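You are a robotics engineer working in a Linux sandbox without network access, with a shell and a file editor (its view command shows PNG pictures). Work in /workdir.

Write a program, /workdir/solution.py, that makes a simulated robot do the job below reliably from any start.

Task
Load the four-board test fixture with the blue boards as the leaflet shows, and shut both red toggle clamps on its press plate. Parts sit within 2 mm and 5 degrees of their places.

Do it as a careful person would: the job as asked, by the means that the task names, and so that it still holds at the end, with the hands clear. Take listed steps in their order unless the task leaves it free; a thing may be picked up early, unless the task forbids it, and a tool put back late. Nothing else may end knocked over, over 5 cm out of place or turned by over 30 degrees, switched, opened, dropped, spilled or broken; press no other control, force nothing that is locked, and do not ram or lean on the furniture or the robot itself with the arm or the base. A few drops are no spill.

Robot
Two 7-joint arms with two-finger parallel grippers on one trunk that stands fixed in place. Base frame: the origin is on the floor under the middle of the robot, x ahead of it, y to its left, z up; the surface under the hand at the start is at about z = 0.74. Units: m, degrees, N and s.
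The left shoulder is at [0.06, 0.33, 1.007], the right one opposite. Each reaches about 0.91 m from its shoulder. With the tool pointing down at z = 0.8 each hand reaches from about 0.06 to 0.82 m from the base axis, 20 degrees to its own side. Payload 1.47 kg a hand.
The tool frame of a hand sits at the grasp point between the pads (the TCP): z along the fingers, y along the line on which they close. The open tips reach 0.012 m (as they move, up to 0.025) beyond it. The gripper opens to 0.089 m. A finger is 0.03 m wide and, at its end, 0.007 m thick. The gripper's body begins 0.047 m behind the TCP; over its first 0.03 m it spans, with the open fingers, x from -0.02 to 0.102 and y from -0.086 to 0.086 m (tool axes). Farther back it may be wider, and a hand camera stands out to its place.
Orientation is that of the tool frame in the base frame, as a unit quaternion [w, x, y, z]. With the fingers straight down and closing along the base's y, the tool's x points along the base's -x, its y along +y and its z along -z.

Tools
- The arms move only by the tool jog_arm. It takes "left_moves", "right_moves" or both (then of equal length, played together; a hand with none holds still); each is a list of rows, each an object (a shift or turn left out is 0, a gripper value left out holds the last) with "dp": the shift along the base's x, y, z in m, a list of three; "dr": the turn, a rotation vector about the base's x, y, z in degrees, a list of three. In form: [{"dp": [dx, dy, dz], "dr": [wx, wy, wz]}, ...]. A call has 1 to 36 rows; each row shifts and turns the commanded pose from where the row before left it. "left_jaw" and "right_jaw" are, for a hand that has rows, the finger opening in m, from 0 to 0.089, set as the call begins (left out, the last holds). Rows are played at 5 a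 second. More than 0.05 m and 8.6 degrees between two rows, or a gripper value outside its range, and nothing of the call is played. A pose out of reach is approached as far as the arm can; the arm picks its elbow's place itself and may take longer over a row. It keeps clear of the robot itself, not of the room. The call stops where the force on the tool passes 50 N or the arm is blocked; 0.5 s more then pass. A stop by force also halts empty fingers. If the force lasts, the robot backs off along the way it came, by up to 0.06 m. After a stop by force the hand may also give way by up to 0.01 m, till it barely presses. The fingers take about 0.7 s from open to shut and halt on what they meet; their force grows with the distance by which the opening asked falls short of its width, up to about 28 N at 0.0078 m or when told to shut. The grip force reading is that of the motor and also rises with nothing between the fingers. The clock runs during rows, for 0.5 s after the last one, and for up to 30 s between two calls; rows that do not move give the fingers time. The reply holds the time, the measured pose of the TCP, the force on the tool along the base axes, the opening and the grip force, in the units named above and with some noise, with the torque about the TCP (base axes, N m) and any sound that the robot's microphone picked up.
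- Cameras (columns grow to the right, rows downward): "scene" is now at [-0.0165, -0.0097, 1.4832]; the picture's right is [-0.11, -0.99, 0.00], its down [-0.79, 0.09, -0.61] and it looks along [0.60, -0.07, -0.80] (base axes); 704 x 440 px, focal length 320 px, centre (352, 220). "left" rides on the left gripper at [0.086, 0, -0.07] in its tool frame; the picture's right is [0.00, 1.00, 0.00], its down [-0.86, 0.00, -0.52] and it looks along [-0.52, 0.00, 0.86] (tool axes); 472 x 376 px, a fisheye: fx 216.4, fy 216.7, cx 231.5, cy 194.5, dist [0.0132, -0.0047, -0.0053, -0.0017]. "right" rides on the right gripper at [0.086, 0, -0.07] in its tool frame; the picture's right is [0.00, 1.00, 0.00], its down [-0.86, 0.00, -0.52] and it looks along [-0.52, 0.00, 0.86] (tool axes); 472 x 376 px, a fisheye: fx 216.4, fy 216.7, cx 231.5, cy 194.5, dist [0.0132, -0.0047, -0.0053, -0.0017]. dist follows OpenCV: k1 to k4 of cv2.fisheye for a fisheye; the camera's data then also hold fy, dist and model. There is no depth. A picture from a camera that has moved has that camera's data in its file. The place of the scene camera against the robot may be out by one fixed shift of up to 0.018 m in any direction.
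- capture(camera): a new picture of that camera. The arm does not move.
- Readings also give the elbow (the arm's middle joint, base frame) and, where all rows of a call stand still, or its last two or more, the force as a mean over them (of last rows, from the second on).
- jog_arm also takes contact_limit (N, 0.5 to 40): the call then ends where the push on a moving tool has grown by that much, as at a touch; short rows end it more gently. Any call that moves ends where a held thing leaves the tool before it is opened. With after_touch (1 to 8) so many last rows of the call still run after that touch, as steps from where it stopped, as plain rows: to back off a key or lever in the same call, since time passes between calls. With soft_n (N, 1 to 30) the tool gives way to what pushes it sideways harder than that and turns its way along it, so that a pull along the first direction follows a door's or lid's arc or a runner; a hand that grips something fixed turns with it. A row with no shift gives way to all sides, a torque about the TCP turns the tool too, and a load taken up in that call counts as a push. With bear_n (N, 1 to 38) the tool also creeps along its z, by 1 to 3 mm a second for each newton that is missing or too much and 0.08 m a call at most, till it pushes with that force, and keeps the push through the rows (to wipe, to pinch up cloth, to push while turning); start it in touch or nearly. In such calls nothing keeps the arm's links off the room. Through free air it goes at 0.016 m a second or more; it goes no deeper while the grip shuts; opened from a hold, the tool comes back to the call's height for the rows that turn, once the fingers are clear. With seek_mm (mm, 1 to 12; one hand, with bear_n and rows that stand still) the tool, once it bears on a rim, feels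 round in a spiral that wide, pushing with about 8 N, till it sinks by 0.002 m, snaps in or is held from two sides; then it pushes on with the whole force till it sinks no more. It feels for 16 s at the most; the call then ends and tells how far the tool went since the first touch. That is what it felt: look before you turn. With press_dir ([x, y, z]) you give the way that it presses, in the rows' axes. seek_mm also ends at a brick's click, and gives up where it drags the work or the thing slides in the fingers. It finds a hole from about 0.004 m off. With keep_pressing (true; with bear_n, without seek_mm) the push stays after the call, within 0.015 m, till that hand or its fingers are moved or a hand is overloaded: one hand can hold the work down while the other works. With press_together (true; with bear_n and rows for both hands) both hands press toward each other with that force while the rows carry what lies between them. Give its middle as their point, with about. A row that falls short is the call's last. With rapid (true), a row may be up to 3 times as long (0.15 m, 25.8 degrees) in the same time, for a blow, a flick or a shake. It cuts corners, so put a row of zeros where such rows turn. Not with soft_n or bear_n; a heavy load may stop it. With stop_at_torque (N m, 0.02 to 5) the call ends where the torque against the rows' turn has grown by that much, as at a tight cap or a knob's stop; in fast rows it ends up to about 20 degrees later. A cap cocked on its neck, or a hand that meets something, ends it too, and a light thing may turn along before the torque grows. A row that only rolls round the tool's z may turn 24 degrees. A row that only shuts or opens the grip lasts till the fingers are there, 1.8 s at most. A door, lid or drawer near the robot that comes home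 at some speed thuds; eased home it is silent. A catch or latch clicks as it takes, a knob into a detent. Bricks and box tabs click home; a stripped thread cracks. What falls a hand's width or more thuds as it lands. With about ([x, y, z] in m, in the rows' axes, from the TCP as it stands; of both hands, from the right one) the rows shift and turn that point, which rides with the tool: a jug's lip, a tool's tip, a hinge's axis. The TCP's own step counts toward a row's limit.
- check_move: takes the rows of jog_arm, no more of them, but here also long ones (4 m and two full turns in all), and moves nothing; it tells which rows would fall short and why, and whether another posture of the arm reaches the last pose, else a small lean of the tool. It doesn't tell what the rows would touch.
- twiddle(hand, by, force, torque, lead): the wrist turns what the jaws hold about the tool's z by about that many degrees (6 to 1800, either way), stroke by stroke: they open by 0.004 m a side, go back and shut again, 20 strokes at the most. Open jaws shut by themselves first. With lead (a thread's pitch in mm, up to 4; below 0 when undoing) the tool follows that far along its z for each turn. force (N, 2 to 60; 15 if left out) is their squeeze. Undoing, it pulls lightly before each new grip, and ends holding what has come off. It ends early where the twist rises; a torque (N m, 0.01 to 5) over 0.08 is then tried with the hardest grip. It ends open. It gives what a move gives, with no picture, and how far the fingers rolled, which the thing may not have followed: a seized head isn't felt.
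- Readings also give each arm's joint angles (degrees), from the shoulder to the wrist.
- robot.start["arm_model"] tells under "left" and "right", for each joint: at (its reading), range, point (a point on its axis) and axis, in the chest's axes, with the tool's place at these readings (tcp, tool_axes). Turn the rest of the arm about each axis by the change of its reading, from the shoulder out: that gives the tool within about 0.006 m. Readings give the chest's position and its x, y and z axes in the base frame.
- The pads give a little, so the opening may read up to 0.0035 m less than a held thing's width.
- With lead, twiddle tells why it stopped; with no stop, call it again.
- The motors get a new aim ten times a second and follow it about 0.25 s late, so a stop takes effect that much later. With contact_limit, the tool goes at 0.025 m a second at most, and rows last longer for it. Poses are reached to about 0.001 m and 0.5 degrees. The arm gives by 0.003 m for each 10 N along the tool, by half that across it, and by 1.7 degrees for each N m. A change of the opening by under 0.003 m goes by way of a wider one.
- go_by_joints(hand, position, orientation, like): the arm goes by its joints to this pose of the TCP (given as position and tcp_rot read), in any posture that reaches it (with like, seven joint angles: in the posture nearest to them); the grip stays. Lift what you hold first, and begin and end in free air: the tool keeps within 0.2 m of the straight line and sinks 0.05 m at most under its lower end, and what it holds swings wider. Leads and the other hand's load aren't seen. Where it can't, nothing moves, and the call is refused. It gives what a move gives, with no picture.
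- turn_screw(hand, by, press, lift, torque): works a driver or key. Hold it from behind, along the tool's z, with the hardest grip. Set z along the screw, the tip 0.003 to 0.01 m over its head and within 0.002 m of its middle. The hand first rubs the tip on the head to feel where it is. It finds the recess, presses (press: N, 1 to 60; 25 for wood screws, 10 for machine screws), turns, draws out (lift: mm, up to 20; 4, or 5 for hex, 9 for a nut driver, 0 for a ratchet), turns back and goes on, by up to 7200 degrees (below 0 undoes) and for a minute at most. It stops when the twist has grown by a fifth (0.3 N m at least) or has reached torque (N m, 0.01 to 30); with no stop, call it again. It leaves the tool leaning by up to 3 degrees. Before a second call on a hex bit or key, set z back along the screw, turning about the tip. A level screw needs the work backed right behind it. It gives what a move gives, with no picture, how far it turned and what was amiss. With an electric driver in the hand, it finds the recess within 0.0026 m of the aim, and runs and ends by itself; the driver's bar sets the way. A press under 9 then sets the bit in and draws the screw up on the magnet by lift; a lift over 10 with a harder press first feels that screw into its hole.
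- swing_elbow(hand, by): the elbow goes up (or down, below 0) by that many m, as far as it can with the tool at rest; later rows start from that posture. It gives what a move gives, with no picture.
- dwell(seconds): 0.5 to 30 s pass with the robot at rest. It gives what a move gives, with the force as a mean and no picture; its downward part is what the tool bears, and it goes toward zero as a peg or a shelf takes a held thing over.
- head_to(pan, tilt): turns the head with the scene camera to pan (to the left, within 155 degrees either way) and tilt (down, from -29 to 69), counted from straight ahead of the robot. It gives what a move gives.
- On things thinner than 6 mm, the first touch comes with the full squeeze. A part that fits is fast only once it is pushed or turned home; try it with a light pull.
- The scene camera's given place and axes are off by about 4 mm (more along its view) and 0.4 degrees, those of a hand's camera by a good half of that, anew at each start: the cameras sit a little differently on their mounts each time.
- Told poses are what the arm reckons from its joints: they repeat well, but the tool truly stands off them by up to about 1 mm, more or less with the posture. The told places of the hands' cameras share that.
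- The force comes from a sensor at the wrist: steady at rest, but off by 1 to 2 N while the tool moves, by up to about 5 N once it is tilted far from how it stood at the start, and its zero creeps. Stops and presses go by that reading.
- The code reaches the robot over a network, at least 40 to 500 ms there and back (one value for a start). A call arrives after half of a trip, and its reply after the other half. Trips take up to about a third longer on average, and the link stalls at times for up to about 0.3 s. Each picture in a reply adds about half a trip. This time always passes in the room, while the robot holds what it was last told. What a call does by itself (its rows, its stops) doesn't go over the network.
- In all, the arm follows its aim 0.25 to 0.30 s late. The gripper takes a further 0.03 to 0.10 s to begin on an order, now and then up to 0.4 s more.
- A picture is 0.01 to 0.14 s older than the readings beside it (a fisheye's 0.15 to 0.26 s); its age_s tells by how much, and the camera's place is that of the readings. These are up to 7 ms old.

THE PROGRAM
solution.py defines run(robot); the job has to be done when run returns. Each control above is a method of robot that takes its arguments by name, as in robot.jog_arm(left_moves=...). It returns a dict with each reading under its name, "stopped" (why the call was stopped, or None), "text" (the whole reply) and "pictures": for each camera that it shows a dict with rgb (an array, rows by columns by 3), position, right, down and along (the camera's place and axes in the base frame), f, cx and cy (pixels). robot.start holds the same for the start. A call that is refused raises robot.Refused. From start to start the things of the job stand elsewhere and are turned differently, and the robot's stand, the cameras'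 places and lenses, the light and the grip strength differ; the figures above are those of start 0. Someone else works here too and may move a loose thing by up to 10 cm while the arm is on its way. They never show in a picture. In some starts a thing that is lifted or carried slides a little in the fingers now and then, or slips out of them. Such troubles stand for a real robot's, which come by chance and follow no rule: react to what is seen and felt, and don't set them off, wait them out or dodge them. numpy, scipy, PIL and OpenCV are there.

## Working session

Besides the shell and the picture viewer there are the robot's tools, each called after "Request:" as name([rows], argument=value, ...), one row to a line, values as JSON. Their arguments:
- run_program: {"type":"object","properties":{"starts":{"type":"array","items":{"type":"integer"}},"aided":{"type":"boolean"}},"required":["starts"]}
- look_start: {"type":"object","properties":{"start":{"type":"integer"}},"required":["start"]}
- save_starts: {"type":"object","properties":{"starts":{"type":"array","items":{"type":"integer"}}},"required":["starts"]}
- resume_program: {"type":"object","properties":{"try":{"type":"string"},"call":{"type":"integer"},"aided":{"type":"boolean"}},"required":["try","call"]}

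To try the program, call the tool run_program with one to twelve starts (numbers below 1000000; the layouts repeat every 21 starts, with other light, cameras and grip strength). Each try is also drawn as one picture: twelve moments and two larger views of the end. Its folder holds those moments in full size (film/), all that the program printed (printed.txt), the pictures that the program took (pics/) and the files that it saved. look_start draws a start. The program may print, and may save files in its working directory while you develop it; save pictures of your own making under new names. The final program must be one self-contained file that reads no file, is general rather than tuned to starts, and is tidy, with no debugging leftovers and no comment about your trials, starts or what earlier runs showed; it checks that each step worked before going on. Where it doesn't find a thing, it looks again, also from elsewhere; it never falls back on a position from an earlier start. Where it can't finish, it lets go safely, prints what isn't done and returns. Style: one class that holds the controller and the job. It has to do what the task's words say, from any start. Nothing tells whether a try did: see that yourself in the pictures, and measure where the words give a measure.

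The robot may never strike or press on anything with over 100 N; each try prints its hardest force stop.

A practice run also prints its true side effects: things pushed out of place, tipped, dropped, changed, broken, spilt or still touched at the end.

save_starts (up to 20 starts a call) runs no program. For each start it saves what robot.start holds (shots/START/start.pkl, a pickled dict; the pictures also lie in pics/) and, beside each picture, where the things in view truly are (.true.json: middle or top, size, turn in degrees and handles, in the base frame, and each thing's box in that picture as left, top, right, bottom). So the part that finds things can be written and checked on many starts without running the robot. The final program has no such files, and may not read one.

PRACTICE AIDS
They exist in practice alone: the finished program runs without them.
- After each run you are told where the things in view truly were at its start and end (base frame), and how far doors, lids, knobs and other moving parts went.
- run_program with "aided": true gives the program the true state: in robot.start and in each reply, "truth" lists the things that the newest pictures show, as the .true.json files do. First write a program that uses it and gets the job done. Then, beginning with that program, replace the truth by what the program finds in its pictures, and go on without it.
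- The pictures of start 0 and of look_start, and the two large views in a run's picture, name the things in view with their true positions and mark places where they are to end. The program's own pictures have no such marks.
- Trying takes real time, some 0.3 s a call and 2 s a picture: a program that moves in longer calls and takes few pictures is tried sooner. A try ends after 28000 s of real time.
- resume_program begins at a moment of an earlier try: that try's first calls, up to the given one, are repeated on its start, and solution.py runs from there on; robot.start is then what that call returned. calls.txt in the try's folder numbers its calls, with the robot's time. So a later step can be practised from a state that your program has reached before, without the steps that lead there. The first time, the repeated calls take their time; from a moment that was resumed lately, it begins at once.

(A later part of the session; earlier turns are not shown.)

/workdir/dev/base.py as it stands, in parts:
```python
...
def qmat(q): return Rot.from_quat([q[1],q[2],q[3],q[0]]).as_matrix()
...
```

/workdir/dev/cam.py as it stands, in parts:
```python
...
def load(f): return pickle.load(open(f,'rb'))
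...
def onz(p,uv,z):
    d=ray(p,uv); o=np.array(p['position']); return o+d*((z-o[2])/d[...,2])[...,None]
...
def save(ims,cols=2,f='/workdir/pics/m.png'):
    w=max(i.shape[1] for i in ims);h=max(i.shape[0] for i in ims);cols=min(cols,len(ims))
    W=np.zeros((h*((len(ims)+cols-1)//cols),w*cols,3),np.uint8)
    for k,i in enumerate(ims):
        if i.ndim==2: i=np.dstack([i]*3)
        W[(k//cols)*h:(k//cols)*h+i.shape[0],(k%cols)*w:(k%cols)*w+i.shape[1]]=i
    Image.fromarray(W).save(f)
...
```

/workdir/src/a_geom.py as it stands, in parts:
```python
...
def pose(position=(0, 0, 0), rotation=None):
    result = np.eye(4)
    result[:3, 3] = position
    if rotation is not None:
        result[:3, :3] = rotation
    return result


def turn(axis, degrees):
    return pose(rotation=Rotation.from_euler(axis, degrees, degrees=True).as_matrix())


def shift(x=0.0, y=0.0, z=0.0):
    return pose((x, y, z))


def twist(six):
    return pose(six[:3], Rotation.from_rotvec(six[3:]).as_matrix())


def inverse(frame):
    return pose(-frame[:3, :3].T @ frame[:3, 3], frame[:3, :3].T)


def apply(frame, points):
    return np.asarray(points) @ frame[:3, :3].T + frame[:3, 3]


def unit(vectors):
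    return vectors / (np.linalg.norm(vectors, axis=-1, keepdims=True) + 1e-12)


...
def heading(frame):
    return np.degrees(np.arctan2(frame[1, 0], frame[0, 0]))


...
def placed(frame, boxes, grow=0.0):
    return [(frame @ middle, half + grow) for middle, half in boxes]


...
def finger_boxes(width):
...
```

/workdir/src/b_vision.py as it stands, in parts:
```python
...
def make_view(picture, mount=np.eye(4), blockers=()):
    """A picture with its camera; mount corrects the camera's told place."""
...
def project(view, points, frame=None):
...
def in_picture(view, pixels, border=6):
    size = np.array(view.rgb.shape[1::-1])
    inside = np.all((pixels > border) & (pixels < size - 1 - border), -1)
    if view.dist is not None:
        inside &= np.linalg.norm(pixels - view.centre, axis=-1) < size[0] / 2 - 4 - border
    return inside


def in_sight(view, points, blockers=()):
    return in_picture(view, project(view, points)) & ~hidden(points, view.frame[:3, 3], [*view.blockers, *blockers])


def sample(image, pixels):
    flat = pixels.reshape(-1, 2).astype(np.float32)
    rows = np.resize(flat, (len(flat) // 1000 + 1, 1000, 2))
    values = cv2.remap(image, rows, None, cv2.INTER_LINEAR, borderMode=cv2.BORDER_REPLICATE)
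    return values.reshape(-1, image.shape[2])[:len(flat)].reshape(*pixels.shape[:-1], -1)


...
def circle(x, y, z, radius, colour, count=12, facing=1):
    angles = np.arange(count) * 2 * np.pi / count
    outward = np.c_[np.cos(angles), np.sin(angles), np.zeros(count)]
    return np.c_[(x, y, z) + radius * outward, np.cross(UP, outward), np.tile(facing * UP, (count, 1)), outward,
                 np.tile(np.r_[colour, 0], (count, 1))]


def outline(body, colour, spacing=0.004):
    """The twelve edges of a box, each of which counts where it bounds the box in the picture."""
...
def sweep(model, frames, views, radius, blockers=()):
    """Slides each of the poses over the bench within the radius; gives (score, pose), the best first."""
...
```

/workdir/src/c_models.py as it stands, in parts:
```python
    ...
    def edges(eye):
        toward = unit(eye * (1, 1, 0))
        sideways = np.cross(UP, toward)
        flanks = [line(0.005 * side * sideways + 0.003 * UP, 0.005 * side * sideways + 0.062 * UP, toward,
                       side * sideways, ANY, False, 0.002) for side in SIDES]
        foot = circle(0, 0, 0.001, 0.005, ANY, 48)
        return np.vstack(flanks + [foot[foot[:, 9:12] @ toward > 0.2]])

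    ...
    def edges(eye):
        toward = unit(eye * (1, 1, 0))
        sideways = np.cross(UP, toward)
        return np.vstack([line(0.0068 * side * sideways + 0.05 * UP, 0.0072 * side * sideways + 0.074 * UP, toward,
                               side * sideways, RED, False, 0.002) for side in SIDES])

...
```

View /workdir/pics/m.png

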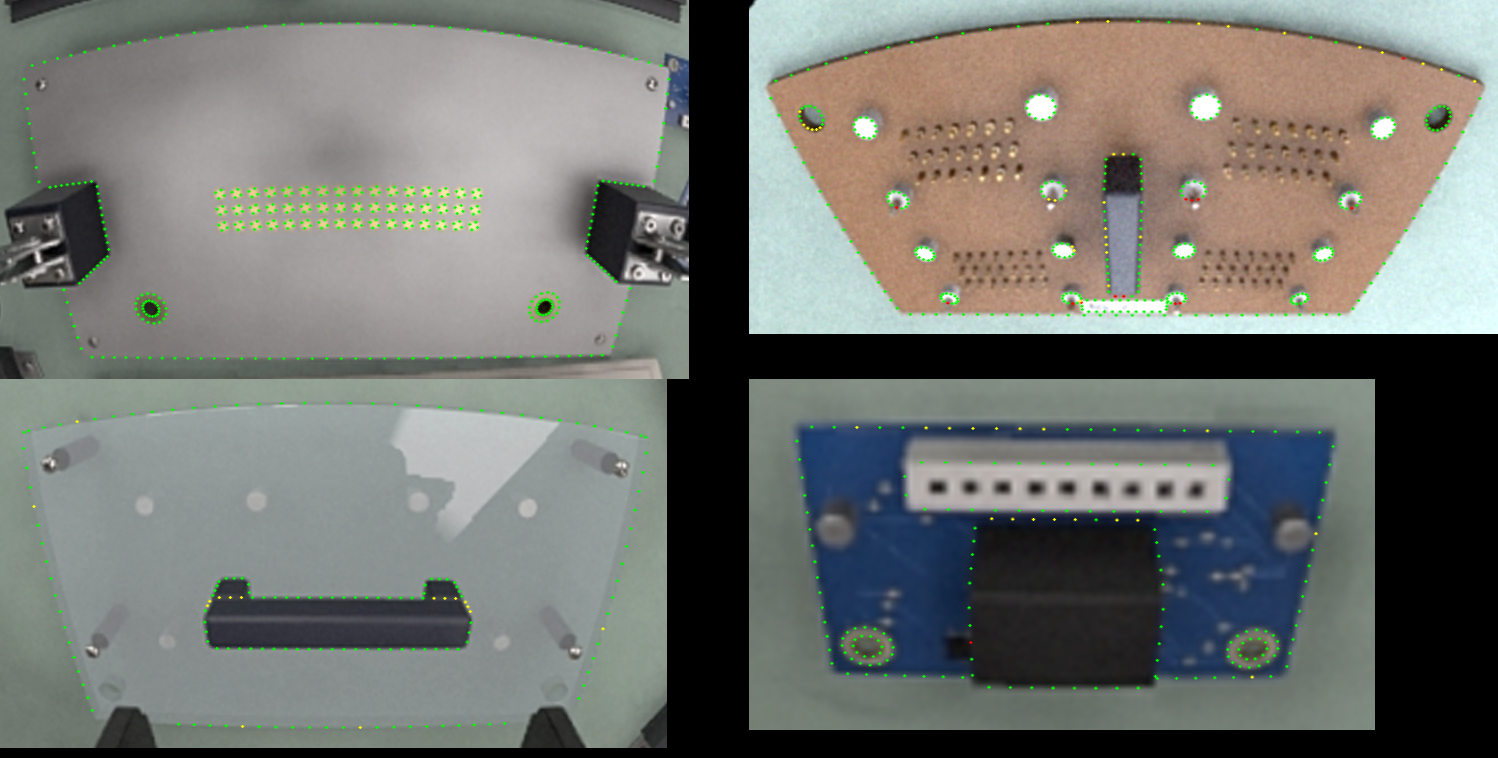

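```bash
cd /workdir; cat > src/d_arm.py <<'EOF'


# ------------------------------------------------------------------ the arms

def make_arm(description, chest):
    axes = unit(np.array(description['axis'], float)) @ chest[:3, :3].T
    points = apply(chest, description['point'])
    return SimpleNamespace(
        at=np.radians(description['at']), limits=np.radians(description['range']), axes=axes, points=points,
        cross=np.cross(np.eye(3), axes[:, None]), shoulder=points[0],
        tool=chest @ pose(description['tcp'], np.array(description['tool_axes'], float).T))


def forward(arm, joints):
    """For rows of joint angles: the tool's poses, and the axes and points of the joints."""
    frames = np.tile(np.eye(4), (len(joints), 1, 1))
    axes, points = np.zeros((2, len(joints), 7, 3))
    for k in range(7):
        axes[:, k] = frames[:, :3, :3] @ arm.axes[k]
        points[:, k] = frames[:, :3, :3] @ arm.points[k] + frames[:, :3, 3]
        angle, cross = (joints[:, k] - arm.at[k])[:, None, None], arm.cross[k]
        step = np.tile(np.eye(4), (len(joints), 1, 1))
        step[:, :3, :3] += np.sin(angle) * cross + (1 - np.cos(angle)) * (cross @ cross)
        step[:, :3, 3] = arm.points[k] - step[:, :3, :3] @ arm.points[k]
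        frames = frames @ step
    return frames @ arm.tool, axes, points
EOF
python3 - <<'EOF'
exec(open('dev/lib.py').read())
s=pickle.load(open('shots/1/start.pkl','rb')); chest=pose(s['chest position'],np.array(s['chest axes']).T)
arms={h:make_arm(s['arm_model'][h],chest) for h in ('left','right')}
for f in sorted(glob.glob('runs/006_start1/*.pkl'),key=lambda f:pickle.load(open(f,'rb'))['reading']['time']):
    d=pickle.load(open(f,'rb'))['reading']; h='left' if 'nest' in f else 'right'
    if 'own' in f or '45' in f or '89' in f: continue
    q=np.radians([d[h+'_joint angles']]); T,ax,pt=forward(arms[h],q); tool=pose(d[h+'_position'],qmat(d[h+'_tcp_rot']))
    S,E,W=pt[0,0],pt[0,3],pt[0,5]; n=unit(W-S); e=unit(E-S-n*((E-S)@n)); up=unit(UP-n*n[2])
    print(os.path.basename(f)[:-4],d[h+'_joint angles'],np.round(np.array(gap(T[0],tool))*[1e3,1],1),'swivel',round(np.degrees(np.arctan2(np.cross(up,e)@n,up@e))),'reach',round(np.linalg.norm(W-S),3))
print(forward(arms['right'],np.zeros((1,7))))
print(forward(arms['left'],np.zeros((1,7)))[1:])
EOF
```

```text
gA12 [55.4, -9.1, -35.6, 95.2, 23.1, 119.3, -130.0] [0.6 0.1] swivel 8 reach 0.525
gB12 [46.2, -8.2, -27.7, 94.9, 23.8, 120.0, -41.0] [0.6 0.1] swivel 6 reach 0.526
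gC24 [38.4, -7.7, -20.6, 94.8, 24.4, 120.5, 46.7] [0.3 0.2] swivel 4 reach 0.526
gC12 [38.2, -7.8, -20.7, 94.9, 24.5, 120.3, 47.0] [0.5 0. ] swivel 4 reach 0.526
board7 [33.7, 5.2, 18.7, 145.7, -46.9, 23.7, 93.7] [0.2 0. ] swivel 2 reach 0.314
board8 [26.8, 3.3, 20.8, 132.5, -2.1, 44.2, 48.1] [0.8 0.1] swivel 1 reach 0.377
board9 [23.4, 15.1, 23.4, 134.5, -11.2, 32.4, -42.4] [0.5 0.1] swivel 6 reach 0.367
board10 [23.7, 20.7, 22.2, 124.2, -12.5, 37.1, -43.4] [0.3 0.1] swivel 8 reach 0.414
plate5 [-4.2, 2.5, 3.2, 131.3, -0.2, 46.2, -118.5] [0.5 0.1] swivel 0 reach 0.382
plate6 [0.7, 4.6, 3.6, 139.1, -35.5, 33.2, -84.1] [0.9 0.1] swivel 0 reach 0.346
plate7 [-1.4, 2.5, 0.6, 131.0, -0.4, 46.6, -28.7] [0.7 0.2] swivel 0 reach 0.383
plate8 [-0.1, -0.8, 5.5, 137.9, -29.7, 39.0, 90.0] [0.7 0.1] swivel 0 reach 0.352
plate9 [-4.6, 7.1, 3.7, 133.4, -0.9, 39.5, 62.0] [0.5 0.1] swivel 0 reach 0.373
post1 [-0.8, 31.3, 3.1, 106.8, -12.4, 12.5, 13.2] [0.2 0.1] swivel 2 reach 0.484
post2 [-3.6, 37.1, 8.0, 87.5, -7.2, 45.9, 7.0] [1.2 0.1] swivel 5 reach 0.549
post3 [-18.2, 37.0, 23.8, 93.5, -24.5, 33.9, -72.9] [0.4 0.1] swivel 14 reach 0.53
fix3 [8.1, 33.1, 33.7, 78.3, -29.3, 63.4, -43.5] [0.3 0.1] swivel 19 reach 0.575
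fix4 [19.9, 21.2, 16.5, 100.3, -30.0, 41.8, 52.7] [1.  0.1] swivel 6 reach 0.508
fix5 [22.9, 29.6, 11.4, 104.2, -38.2, 30.7, 61.3] [0.7 0.1] swivel 6 reach 0.494
nest7 [104.7, -24.1, -111.3, 115.3, -10.3, 63.2, -113.7] [1.  0.1] swivel -24 reach 0.451
nest8 [126.9, -15.1, -126.1, 132.8, -56.7, 43.2, -68.7] [0.4 0.1] swivel -12 reach 0.375
nest9 [123.5, -14.8, -129.4, 125.5, -16.1, 46.4, -17.4] [0.5 0.1] swivel -12 reach 0.408
nest10 [136.2, -14.5, -142.9, 126.8, -12.9, 42.6, 69.9] [0.6 0.1] swivel -9 reach 0.402
nest11 [137.8, 2.4, -141.7, 143.4, -31.5, 33.1, 90.0] [0.9 0.1] swivel 2 reach 0.325
(array([[[-1.    ,  0.0003,  0.0001, -0.0408],
        [-0.0003, -1.    , -0.0001, -0.3301],
        [ 0.0001, -0.0001,  1.    ,  1.8894],
        [ 0.    ,  0.    ,  0.    ,  1.    ]]]), array([[[ 0.    ,  0.    ,  1.    ],
        [-0.0003,  1.    ,  0.    ],
        [ 0.    ,  0.    ,  1.    ],
        [-0.0004,  1.    ,  0.    ],
        [-0.0001, -0.0001,  1.    ],
        [-0.0003,  1.    ,  0.0001],
        [ 0.0001, -0.0001,  1.    ]]]), array([[[ 0.0602, -0.33  ,  1.0071],
        [ 0.0602, -0.33  ,  1.0071],
        [ 0.0603, -0.33  ,  1.3001],
        [ 0.1128, -0.33  ,  1.3001],
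        [ 0.0352, -0.33  ,  1.6426],
        [ 0.0352, -0.33  ,  1.6426],
        [-0.0408, -0.33  ,  1.7396]]]))
(array([[[ 0.    ,  0.    , -1.    ],
        [-0.0003,  1.    ,  0.    ],
        [ 0.    ,  0.    , -1.    ],
        [-0.0004,  1.    ,  0.0001],
        [-0.0001,  0.0001, -1.    ],
        [-0.0003,  1.    ,  0.0001],
        [ 0.    ,  0.    , -1.    ]]]), array([[[ 0.06  ,  0.33  ,  1.0071],
        [ 0.06  ,  0.33  ,  1.0071],
        [ 0.0599,  0.33  ,  1.3001],
        [ 0.1124,  0.33  ,  1.3001],
        [ 0.035 ,  0.3299,  1.6427],
        [ 0.035 ,  0.3299,  1.6427],
        [-0.0411,  0.3299,  1.7397]]]))
```

```bash
cd /workdir; cat >> src/d_arm.py <<'EOF'


def solve(arm, targets):
    """Joint angles (degrees) that reach the poses with the elbow up, and their strain (inf: out of bounds)."""
    targets = np.asarray(targets)
    wrists = targets[:, :3, 3] - 0.25 * targets[:, :3, 2] - arm.shoulder
    joints = np.tile(np.radians([0.0, 20, 0, 95, 0, 65, 0]), (len(targets), 1))
    joints[:, 0] = np.arctan2(wrists[:, 1], wrists[:, 0]) * np.sign(arm.axes[0, 2])
    local = np.einsum('nji,nj->ni', forward(arm, joints)[0][:, :3, :3], targets[:, :3, 0])
    joints[:, 6] = np.arctan2(local[:, 1], local[:, 0]) * np.sign(arm.axes[6] @ arm.tool[:3, 2])
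    for _ in range(18):
        frames, axes, points = forward(arm, joints)
        spin = Rotation.from_matrix(targets[:, :3, :3] @ frames[:, :3, :3].transpose(0, 2, 1)).as_rotvec()
        miss = np.c_[targets[:, :3, 3] - frames[:, :3, 3], 0.3 * spin]
        slope = np.concatenate([np.cross(axes, frames[:, None, :3, 3] - points), 0.3 * axes], 2)
        slope[:, 2] = 0
        step = (slope @ np.linalg.solve(slope.transpose(0, 2, 1) @ slope + 1e-4 * np.eye(6), miss[..., None]))[..., 0]
        joints += step / np.maximum(1, np.abs(step).max(1, keepdims=True) / 0.4)
        joints[:, 3] = np.clip(joints[:, 3], np.radians(28), np.radians(175))
    joints = (np.degrees(joints) + 180) % 360 - 180
    spare = np.c_[joints[:, 3] - 35, 160 - joints[:, 3], 100 - np.abs(joints[:, 4]), joints[:, 5] - 5,
                  166 - np.abs(joints[:, 6]), 100 - np.abs(joints[:, 0])]
    strain = (np.clip(1 - spare / 25, 0, None) ** 2).sum(1)
    return joints, np.where((np.linalg.norm(miss, axis=1) < 5e-4) & (spare.min(1) > 0), strain, np.inf)


def tilt_and_roll(frame):
    """Splits a tool's orientation into a tilt away from straight down (rotation vector) and a roll about its z."""
    axis = np.cross(-UP, frame[:3, 2])
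    tilt = unit(axis) * np.arctan2(np.linalg.norm(axis), -frame[2, 2])
    rest = turn('y', 180)[:3, :3] @ Rotation.from_rotvec(-tilt).as_matrix() @ frame[:3, :3]
    return np.r_[tilt, np.arctan2(rest[1, 0], rest[0, 0])]


def swing(arm, start, end, step=0.03, degrees=7.0):
    """Poses on the straight way between two poses, rolling the way round that the wrist allows."""
    first, last = tilt_and_roll(start), tilt_and_roll(end)
    joints = solve(arm, [start, end])[0]
    wanted = np.radians(joints[1, 6] - joints[0, 6]) * np.sign(arm.axes[6] @ arm.tool[:3, 2])
    last[3] += 2 * np.pi * np.round((wanted - (last[3] - first[3])) / (2 * np.pi))
    change = last - first
    angle = np.degrees(np.linalg.norm(change[:3]) + abs(change[3]))
    count = int(np.ceil(max(gap(start, end)[0] / step, angle / degrees, 1e-6)))
    poses = []
    for part in np.arange(1, count + 1) / count:
        now = first + part * change
        spin = twist(np.r_[0, 0, 0, now[:3]]) @ turn('y', 180) @ turn('z', np.degrees(now[3]))
        poses.append(pose(start[:3, 3] + part * (end[:3, 3] - start[:3, 3]), spin[:3, :3]))
    return poses


# ------------------------------------------------------------------ keeping clear

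CORNERS = np.array([(x, y, z) for x in SIDES for y in SIDES for z in SIDES], float)


def solid(boxes, wire=False):
    """Boxes as arrays, with their corners or, for a wire frame, with points along their edges."""
    points = [apply(middle, CORNERS * half) for middle, half in boxes]
    if wire:
        points += [apply(middle, outline(box(*half), ANY, 0.008)[:, :3]) for middle, half in boxes]
    return SimpleNamespace(middles=np.array([m for m, _ in boxes]), halves=np.array([h for _, h in boxes]),
                           points=np.vstack(points))


def distance(points, body):
    """The least distance from the points to the body's boxes; below zero inside one."""
    centre = (points.min(0) + points.max(0)) / 2
    radius = np.linalg.norm(points - centre, axis=1).max()
    away = np.abs(np.einsum('bi,bij->bj', centre - body.middles[:, :3, 3], body.middles[:, :3, :3])) - body.halves
    near = np.linalg.norm(np.maximum(away, 0), axis=1) < radius + 0.04
    if not near.any():
        return 0.04
    beyond = np.abs((points - body.middles[near, None, :3, 3]) @ body.middles[near, :3, :3]) - body.halves[near, None]
    return (np.linalg.norm(np.maximum(beyond, 0), axis=2) + np.minimum(beyond.max(2), 0)).min()


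def clearance(tool, body, room):
    return min(distance(apply(tool, body.points), room), distance(apply(inverse(tool), room.points), body), 0.04)
EOF
cat > src/e_find.py <<'EOF'


# ------------------------------------------------------------------ finding the parts

LYING = (0.01, 0.01, 0.002, 0.5, 0.5, 5)
LOOSE = (0.01, 0.01, 0.008, 10, 10, 5)
CELL = 0.003


def plan_view(view, height):
    """The picture as a map of the plane at this height: its points, and its colours against those of the mat."""
    points = np.stack(np.meshgrid(np.arange(0.1, 1.0, CELL), np.arange(-0.8, 0.8, CELL), [height]), -1)[:, :, 0]
    pixels = project(view, points)
    inside = in_picture(view, pixels)
    colours = sample(view.rgb, pixels)
    green = inside & (2 * colours[..., 1] - colours[..., 0] - colours[..., 2] > 0.12)
    mat = np.median(colours[green], 0) if green.any() else np.ones(3)
    return points, np.where(inside[..., None], colours / mat, 1.0)


def spread(mask, size):
    return cv2.GaussianBlur(mask.astype(np.float32), (0, 0), size / CELL)


def colour_spots(model, view, height):
    """Places at this height where the colours suggest the part, the likeliest first."""
    points, colours = plan_view(view, height)
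    red, green, blue = np.moveaxis(colours / (colours.mean(2, keepdims=True) + 0.1), 2, 0)
    if model is BOARD:
        mask = (blue - green > 0.3) & (blue - red > 0.3)
        score = spread(mask, 0.016) - spread(mask, 0.05)
    elif model is NEST:
        score = spread((red - green > 0.35) & (red - blue > 0.35), 0.045) - 0.2
    elif model is PLATE:
        pale = (blue - green > 0.07) & (blue - red > -0.01) & (blue - green < 0.3) & (colours.mean(2) > 0.7)
        score = 3 * spread(colours.mean(2) < 0.6, 0.014) * spread(pale, 0.04)
    else:
        score = spread((red - green > 0.9) & (red - blue > 0.8), 0.006)
    peaks = (score == ndimage.maximum_filter(score, 15)) & (score > 0.1)
    spots = points[peaks][np.argsort(-score[peaks])]
    return spots[in_sight(view, spots)]


def settle(model, guesses, views, radius, freedom, blockers=(), tries=3):
    """The best fit near the guessed poses."""
    fits = [fit(model, frame, views, freedom, (3, 3, 2, 2, 1.5), blockers)
            for _, frame in sweep(model, guesses, views, radius, blockers)[:tries]]
    best = max(fits, key=lambda found: found.quality)
    if model is PLATE and screw_marks(best.frame @ turn('z', 180), views) > screw_marks(best.frame, views):
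        best.frame = best.frame @ turn('z', 180)
    return best


def screw_marks(frame, views):
    """How clearly the plate's screws show where this pose puts them; they tell its front from its back."""
    total, patch = 0.0, np.stack(np.meshgrid(*[np.linspace(-0.004, 0.004, 7)] * 2, [0]), -1).reshape(-1, 3)
    for view in views:
        both = [apply(frame, PLATE.screws * (1, side, 1)) for side in SIDES]
        for screw in PLATE.screws[in_sight(view, both[0]) & in_sight(view, both[1])]:
            light = sample(view.rgb, project(view, apply(frame, screw + patch))).mean(1)
            total += np.median(light) - light.min() + light.std()
    return total
EOF
cat > dev/t_find.py <<'EOF'
exec(open('dev/lib.py').read())
def truth(s):
    th={}
    for c in ['scene','left','right']:
        for t in json.load(open(f'shots/{s}/pics/000_{c}.true.json'))['things']: th[(t['name'],tuple(t['centre']))]=t
    return list(th.values())
for s in map(int,sys.argv[1:]):
    st=pickle.load(open(f'shots/{s}/start.pkl','rb')); T=truth(s); t0=time.time(); out=f'{s}: '
    for h in ('left','right'):
        tool=pose(st[h+'_position'],qmat(st[h+'_tcp_rot']))
        v=make_view(st['pictures'][h],np.eye(4),placed(tool,finger_boxes(0.089)+PALM,0.003))
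        for mod,nm,z,rad,stp,n in [(BOARD,'timer board',.745,.015,10,6),(NEST,'probe nest',.745,.03,4,1),(PLATE,'press plate',.798,.02,4,2)]:
            if (mod is NEST and h=='right') or (mod is PLATE and h=='left'): continue
            for sp in colour_spots(mod,v,z)[:n]:
                r=settle(mod,[shift(sp[0],sp[1],.742 if mod is BOARD else .74)@turn('z',a) for a in range(0,180 if mod is PLATE else 360,stp)],[v],rad,LOOSE if mod is BOARD else LYING)
                t=min([t for t in T if t['name']==nm],key=lambda t:np.hypot(*(np.array(t['centre'][:2])-r.frame[:2,3])))
                d=np.hypot(*(np.array(t['centre'][:2])-r.frame[:2,3]))*1e3
                out+=f"{h[0]}{nm.split()[1][0]}[q{r.quality:.2f} "+(f"d{d:.0f} a{(heading(r.frame)-t['yaw']+180)%360-180:.0f}" if d<40 else 'FALSE')+"] "
    print(out,round(time.time()-t0,1))
EOF
python3 dev/t_find.py 0 1 2 3 4 5 6 7 8 9 10 11 12 13 14 15 16 17 18 19 20
python3 - <<'EOF'
import sys; sys.path.insert(0,'/workdir/dev')
from cam import *
p=load('/workdir/shots/5/start.pkl')['pictures']['scene']
F=np.array([.688,-.05,0])
for n,uv in dict(bl=(291,159),benchFR=(658,347),benchBR=(541,122),benchFL=(88,344),benchBL=(190,122),rackFL=(296.5,236),rackFR=(444,237)).items(): print(n,(onz(p,uv,.74)-F).round(3))
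for z in (0.98,1.0,1.02): print((onz(p,(285,55),z)-F).round(3),(onz(p,(432,55),z)-F).round(3))
EOF
```

```text
0: lb[q0.77 d4 a-2] lb[q0.75 d3 a-1] lb[q0.70 d2 a-1] lb[q0.69 d3 a0] ln[q0.97 d4 a0] rb[q0.64 d1 a4] rb[q0.70 d3 a1] rb[q0.79 d4 a0] rb[q0.66 d4 a-0] rb[q0.65 d4 a-0] rp[q0.82 d5 a1] rp[q0.35 FALSE]  3.0
1: lb[q0.75 d2 a-0] lb[q0.72 d6 a-0] lb[q0.76 d4 a-2] lb[q0.73 d2 a-2] lb[q0.73 d2 a-2] ln[q0.95 d2 a-1] rb[q0.63 d3 a0] rb[q0.82 d3 a-1] rb[q0.75 d3 a0] rp[q0.40 FALSE] rp[q0.91 d2 a-0]  3.2
2: lb[q0.68 d4 a1] lb[q0.68 d3 a0] lb[q0.65 d3 a-0] lb[q0.47 d5 a-1] ln[q0.35 FALSE] rb[q0.50 d6 a180] rb[q0.50 d4 a176] rb[q0.57 d4 a-8] rp[q0.26 FALSE] rp[q0.29 FALSE]  2.6
3: lb[q0.64 d3 a-2] lb[q0.76 d5 a-0] lb[q0.64 d6 a-3] lb[q0.67 d4 a1] ln[q0.33 FALSE] rb[q0.62 d3 a1] rb[q0.71 d5 a0] rb[q0.64 d4 a1] rb[q0.62 d2 a-0] rp[q0.68 d3 a0] rp[q0.19 FALSE]  3.2
4: lb[q0.76 d4 a0] lb[q0.69 d4 a0] lb[q0.65 d5 a0] lb[q0.63 d7 a-1] ln[q0.98 d5 a0] rb[q0.66 d4 a-1] rb[q0.65 d5 a2] rb[q0.68 d4 a-2] rb[q0.74 d4 a1] rp[q0.84 d1 a-0] rp[q0.29 FALSE]  3.1
5: lb[q0.73 d5 a1] lb[q0.73 d4 a-2] lb[q0.71 d3 a1] lb[q0.72 d3 a0] ln[q0.96 d4 a-0] rb[q0.76 d4 a-1] rb[q0.81 d7 a-0] rb[q0.78 d6 a-0] rb[q0.72 d7 a-0] rp[q0.25 FALSE] rp[q0.14 FALSE]  3.3
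6: lb[q0.70 d7 a1] lb[q0.46 d7 a-172] lb[q0.78 d8 a1] lb[q0.71 d9 a0] ln[q0.33 FALSE] rb[q0.57 d2 a-2] rb[q0.69 d1 a1] rb[q0.69 d3 a-1] rb[q0.69 d4 a-3] rp[q0.20 FALSE] rp[q0.29 FALSE]  3.1
7: lb[q0.66 d5 a-2] lb[q0.80 d2 a1] lb[q0.71 d2 a-1] lb[q0.62 d1 a-0] lb[q0.62 d1 a-0] ln[q0.35 FALSE] rb[q0.73 d1 a0] rb[q0.74 d2 a-0] rb[q0.71 d2 a-1] rb[q0.73 d2 a-1] rp[q0.86 d2 a-0] rp[q0.86 d2 a-0]  3.6
8: lb[q0.40 d11 a179] lb[q0.56 d5 a1] lb[q0.59 d6 a1] lb[q0.65 d3 a-1] ln[q0.86 d2 a0] rb[q0.65 d3 a-1] rb[q0.69 d3 a2] rb[q0.78 d5 a0] rb[q0.69 d3 a-1] rb[q0.68 d3 a-1] rp[q0.84 d3 a1]  2.9
9: lb[q0.45 d10 a178] lb[q0.55 d1 a-1] lb[q0.62 d3 a1] lb[q0.66 d3 a-0] lb[q0.66 d3 a-0] ln[q0.92 d4 a0] rb[q0.65 d2 a-2] rb[q0.67 d1 a1] rb[q0.66 d4 a2] rb[q0.68 d3 a-1] rp[q0.35 FALSE] rp[q0.82 d2 a1]  3.8
10: lb[q0.49 d7 a6] lb[q0.64 d4 a-0] lb[q0.77 d2 a-0] lb[q0.72 d2 a0] ln[q0.91 d4 a1] rb[q0.60 d4 a-4] rb[q0.62 d1 a1] rb[q0.67 d3 a-2] rb[q0.66 d3 a-2] rb[q0.64 d4 a-3] rp[q0.84 d3 a-0] rp[q0.20 FALSE]  3.4
11: lb[q0.75 d3 a1] lb[q0.69 d2 a0] lb[q0.43 d4 a2] lb[q0.72 d0 a-2] ln[q0.35 FALSE] rb[q0.70 d6 a-1] rp[q0.78 d4 a0] rp[q0.80 d4 a0]  2.5
12: lb[q0.81 d3 a-2] lb[q0.74 d2 a-1] lb[q0.73 d2 a-0] lb[q0.68 d3 a-0] ln[q0.85 d3 a0] rb[q0.77 d5 a-0] rb[q0.70 d6 a-2] rb[q0.68 d6 a0] rp[q0.16 FALSE] rp[q0.85 d4 a-0]  3.0
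13: lb[q0.72 d5 a-0] lb[q0.78 d4 a1] lb[q0.61 d7 a0] lb[q0.64 d5 a-0] lb[q0.63 d8 a0] lb[q0.58 d8 a3] ln[q0.36 FALSE] rb[q0.68 d1 a-1] rb[q0.76 d3 a1] rb[q0.71 d2 a2] rb[q0.58 d1 a1] rb[q0.60 d1 a-2] rp[q0.94 d2 a-0] rp[q0.21 FALSE]  3.4
14: lb[q0.65 d2 a-2] lb[q0.81 d4 a-1] lb[q0.83 d2 a-0] lb[q0.68 d2 a-1] lb[q0.68 d2 a-1] ln[q0.36 FALSE] rb[q0.63 d3 a0] rb[q0.64 d3 a2] rb[q0.69 d2 a-0] rb[q0.61 d12 a2] rb[q0.65 d6 a-0] rp[q0.19 FALSE] rp[q0.33 FALSE]  3.4
15: lb[q0.59 d5 a2] lb[q0.69 d5 a0] lb[q0.71 d2 a0] lb[q0.48 d7 a-3] lb[q0.48 d7 a4] ln[q0.36 FALSE] rb[q0.62 d9 a-179] rb[q0.58 d1 a-0] rb[q0.72 d2 a0] rb[q0.68 d1 a-1] rp[q0.26 FALSE] rp[q0.20 FALSE]  3.1
16: lb[q0.71 d2 a-2] lb[q0.68 d3 a-2] lb[q0.74 d3 a0] lb[q0.78 d5 a-0] ln[q0.32 FALSE] rb[q0.77 d4 a-1] rb[q0.69 d4 a-0] rb[q0.65 d7 a2] rb[q0.82 d5 a1] rp[q0.14 FALSE] rp[q0.19 FALSE]  2.8
17: lb[q0.59 d10 a7] lb[q0.66 d4 a0] lb[q0.74 d4 a0] lb[q0.58 d6 a-1] lb[q0.58 d6 a-1] ln[q0.35 FALSE] rb[q0.73 d2 a1] rb[q0.65 d2 a-2] rb[q0.83 d4 a0] rb[q0.75 d4 a1] rp[q0.27 FALSE] rp[q0.20 FALSE]  3.3
18: lb[q0.67 d6 a-2] lb[q0.68 d2 a-1] lb[q0.76 d2 a0] lb[q0.71 d2 a1] ln[q0.95 d2 a0] rb[q0.61 d3 a-2] rb[q0.76 d3 a-0] rb[q0.75 d4 a-0] rb[q0.80 d2 a0] rp[q0.85 d5 a-0] rp[q0.16 FALSE]  3.3
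19: lb[q0.69 d3 a0] lb[q0.76 d2 a-0] lb[q0.62 d4 a1] lb[q0.70 d1 a-0] ln[q0.34 FALSE] rb[q0.63 d9 a1] rb[q0.49 d4 a1] rb[q0.76 d0 a0] rb[q0.69 d2 a-1] rp[q0.80 d3 a-0] rp[q0.13 FALSE]  2.6
20: lb[q0.73 d3 a-0] lb[q0.72 d2 a-1] lb[q0.56 d4 a1] lb[q0.53 d4 a-3] lb[q0.71 d3 a-0] ln[q0.36 FALSE] rb[q0.64 d11 a-2] rb[q0.80 d5 a-1] rb[q0.78 d9 a0] rp[q0.84 d7 a-0] rp[q0.84 d7 a-0]  3.0
bl [0.15  0.251 0.74 ]
benchFR [-0.443 -0.599  0.74 ]
benchBR [ 0.352 -0.616  0.74 ]
benchFL [-0.445  0.617  0.74 ]
benchBL [0.344 0.634 0.74 ]
rackFL [-0.156  0.201  0.74 ]
rackFR [-0.157 -0.19   0.74 ]
[0.346 0.26  0.98 ] [ 0.348 -0.185  0.98 ]
[0.304 0.251 1.   ] [ 0.307 -0.175  1.   ]
[0.263 0.243 1.02 ] [ 0.265 -0.166  1.02 ]
```

```bash
cd /workdir; ls src dev
python3 - <<'EOF'
exec(open('dev/lib.py').read())
ims=[]
for s,h,mod,z in [(2,'left',NEST,.745),(7,'left',NEST,.745),(5,'right',PLATE,.798),(14,'right',PLATE,.798)]:
    st=pickle.load(open(f'shots/{s}/start.pkl','rb'))
    v=make_view(st['pictures'][h]); im=st['pictures'][h]['rgb'].copy()
    for sp in colour_spots(mod,v,z)[:3]: cv2.circle(im,tuple(map(int,project(v,sp))),4,(255,0,255),1)
    ims.append(im)
save(ims,2)
EOF
```

```text
dev:
M1l.npy
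M1r.npy
base.py
cam.py
dims.py
e1.py
e2.py
e3.py
e_s1_right.npy
e_s1_right2.npy
lib.py
m1.py
m2.py
mont.py
t_find.py

src:
a_geom.py
b_vision.py
c_models.py
d_arm.py
e_find.py
```

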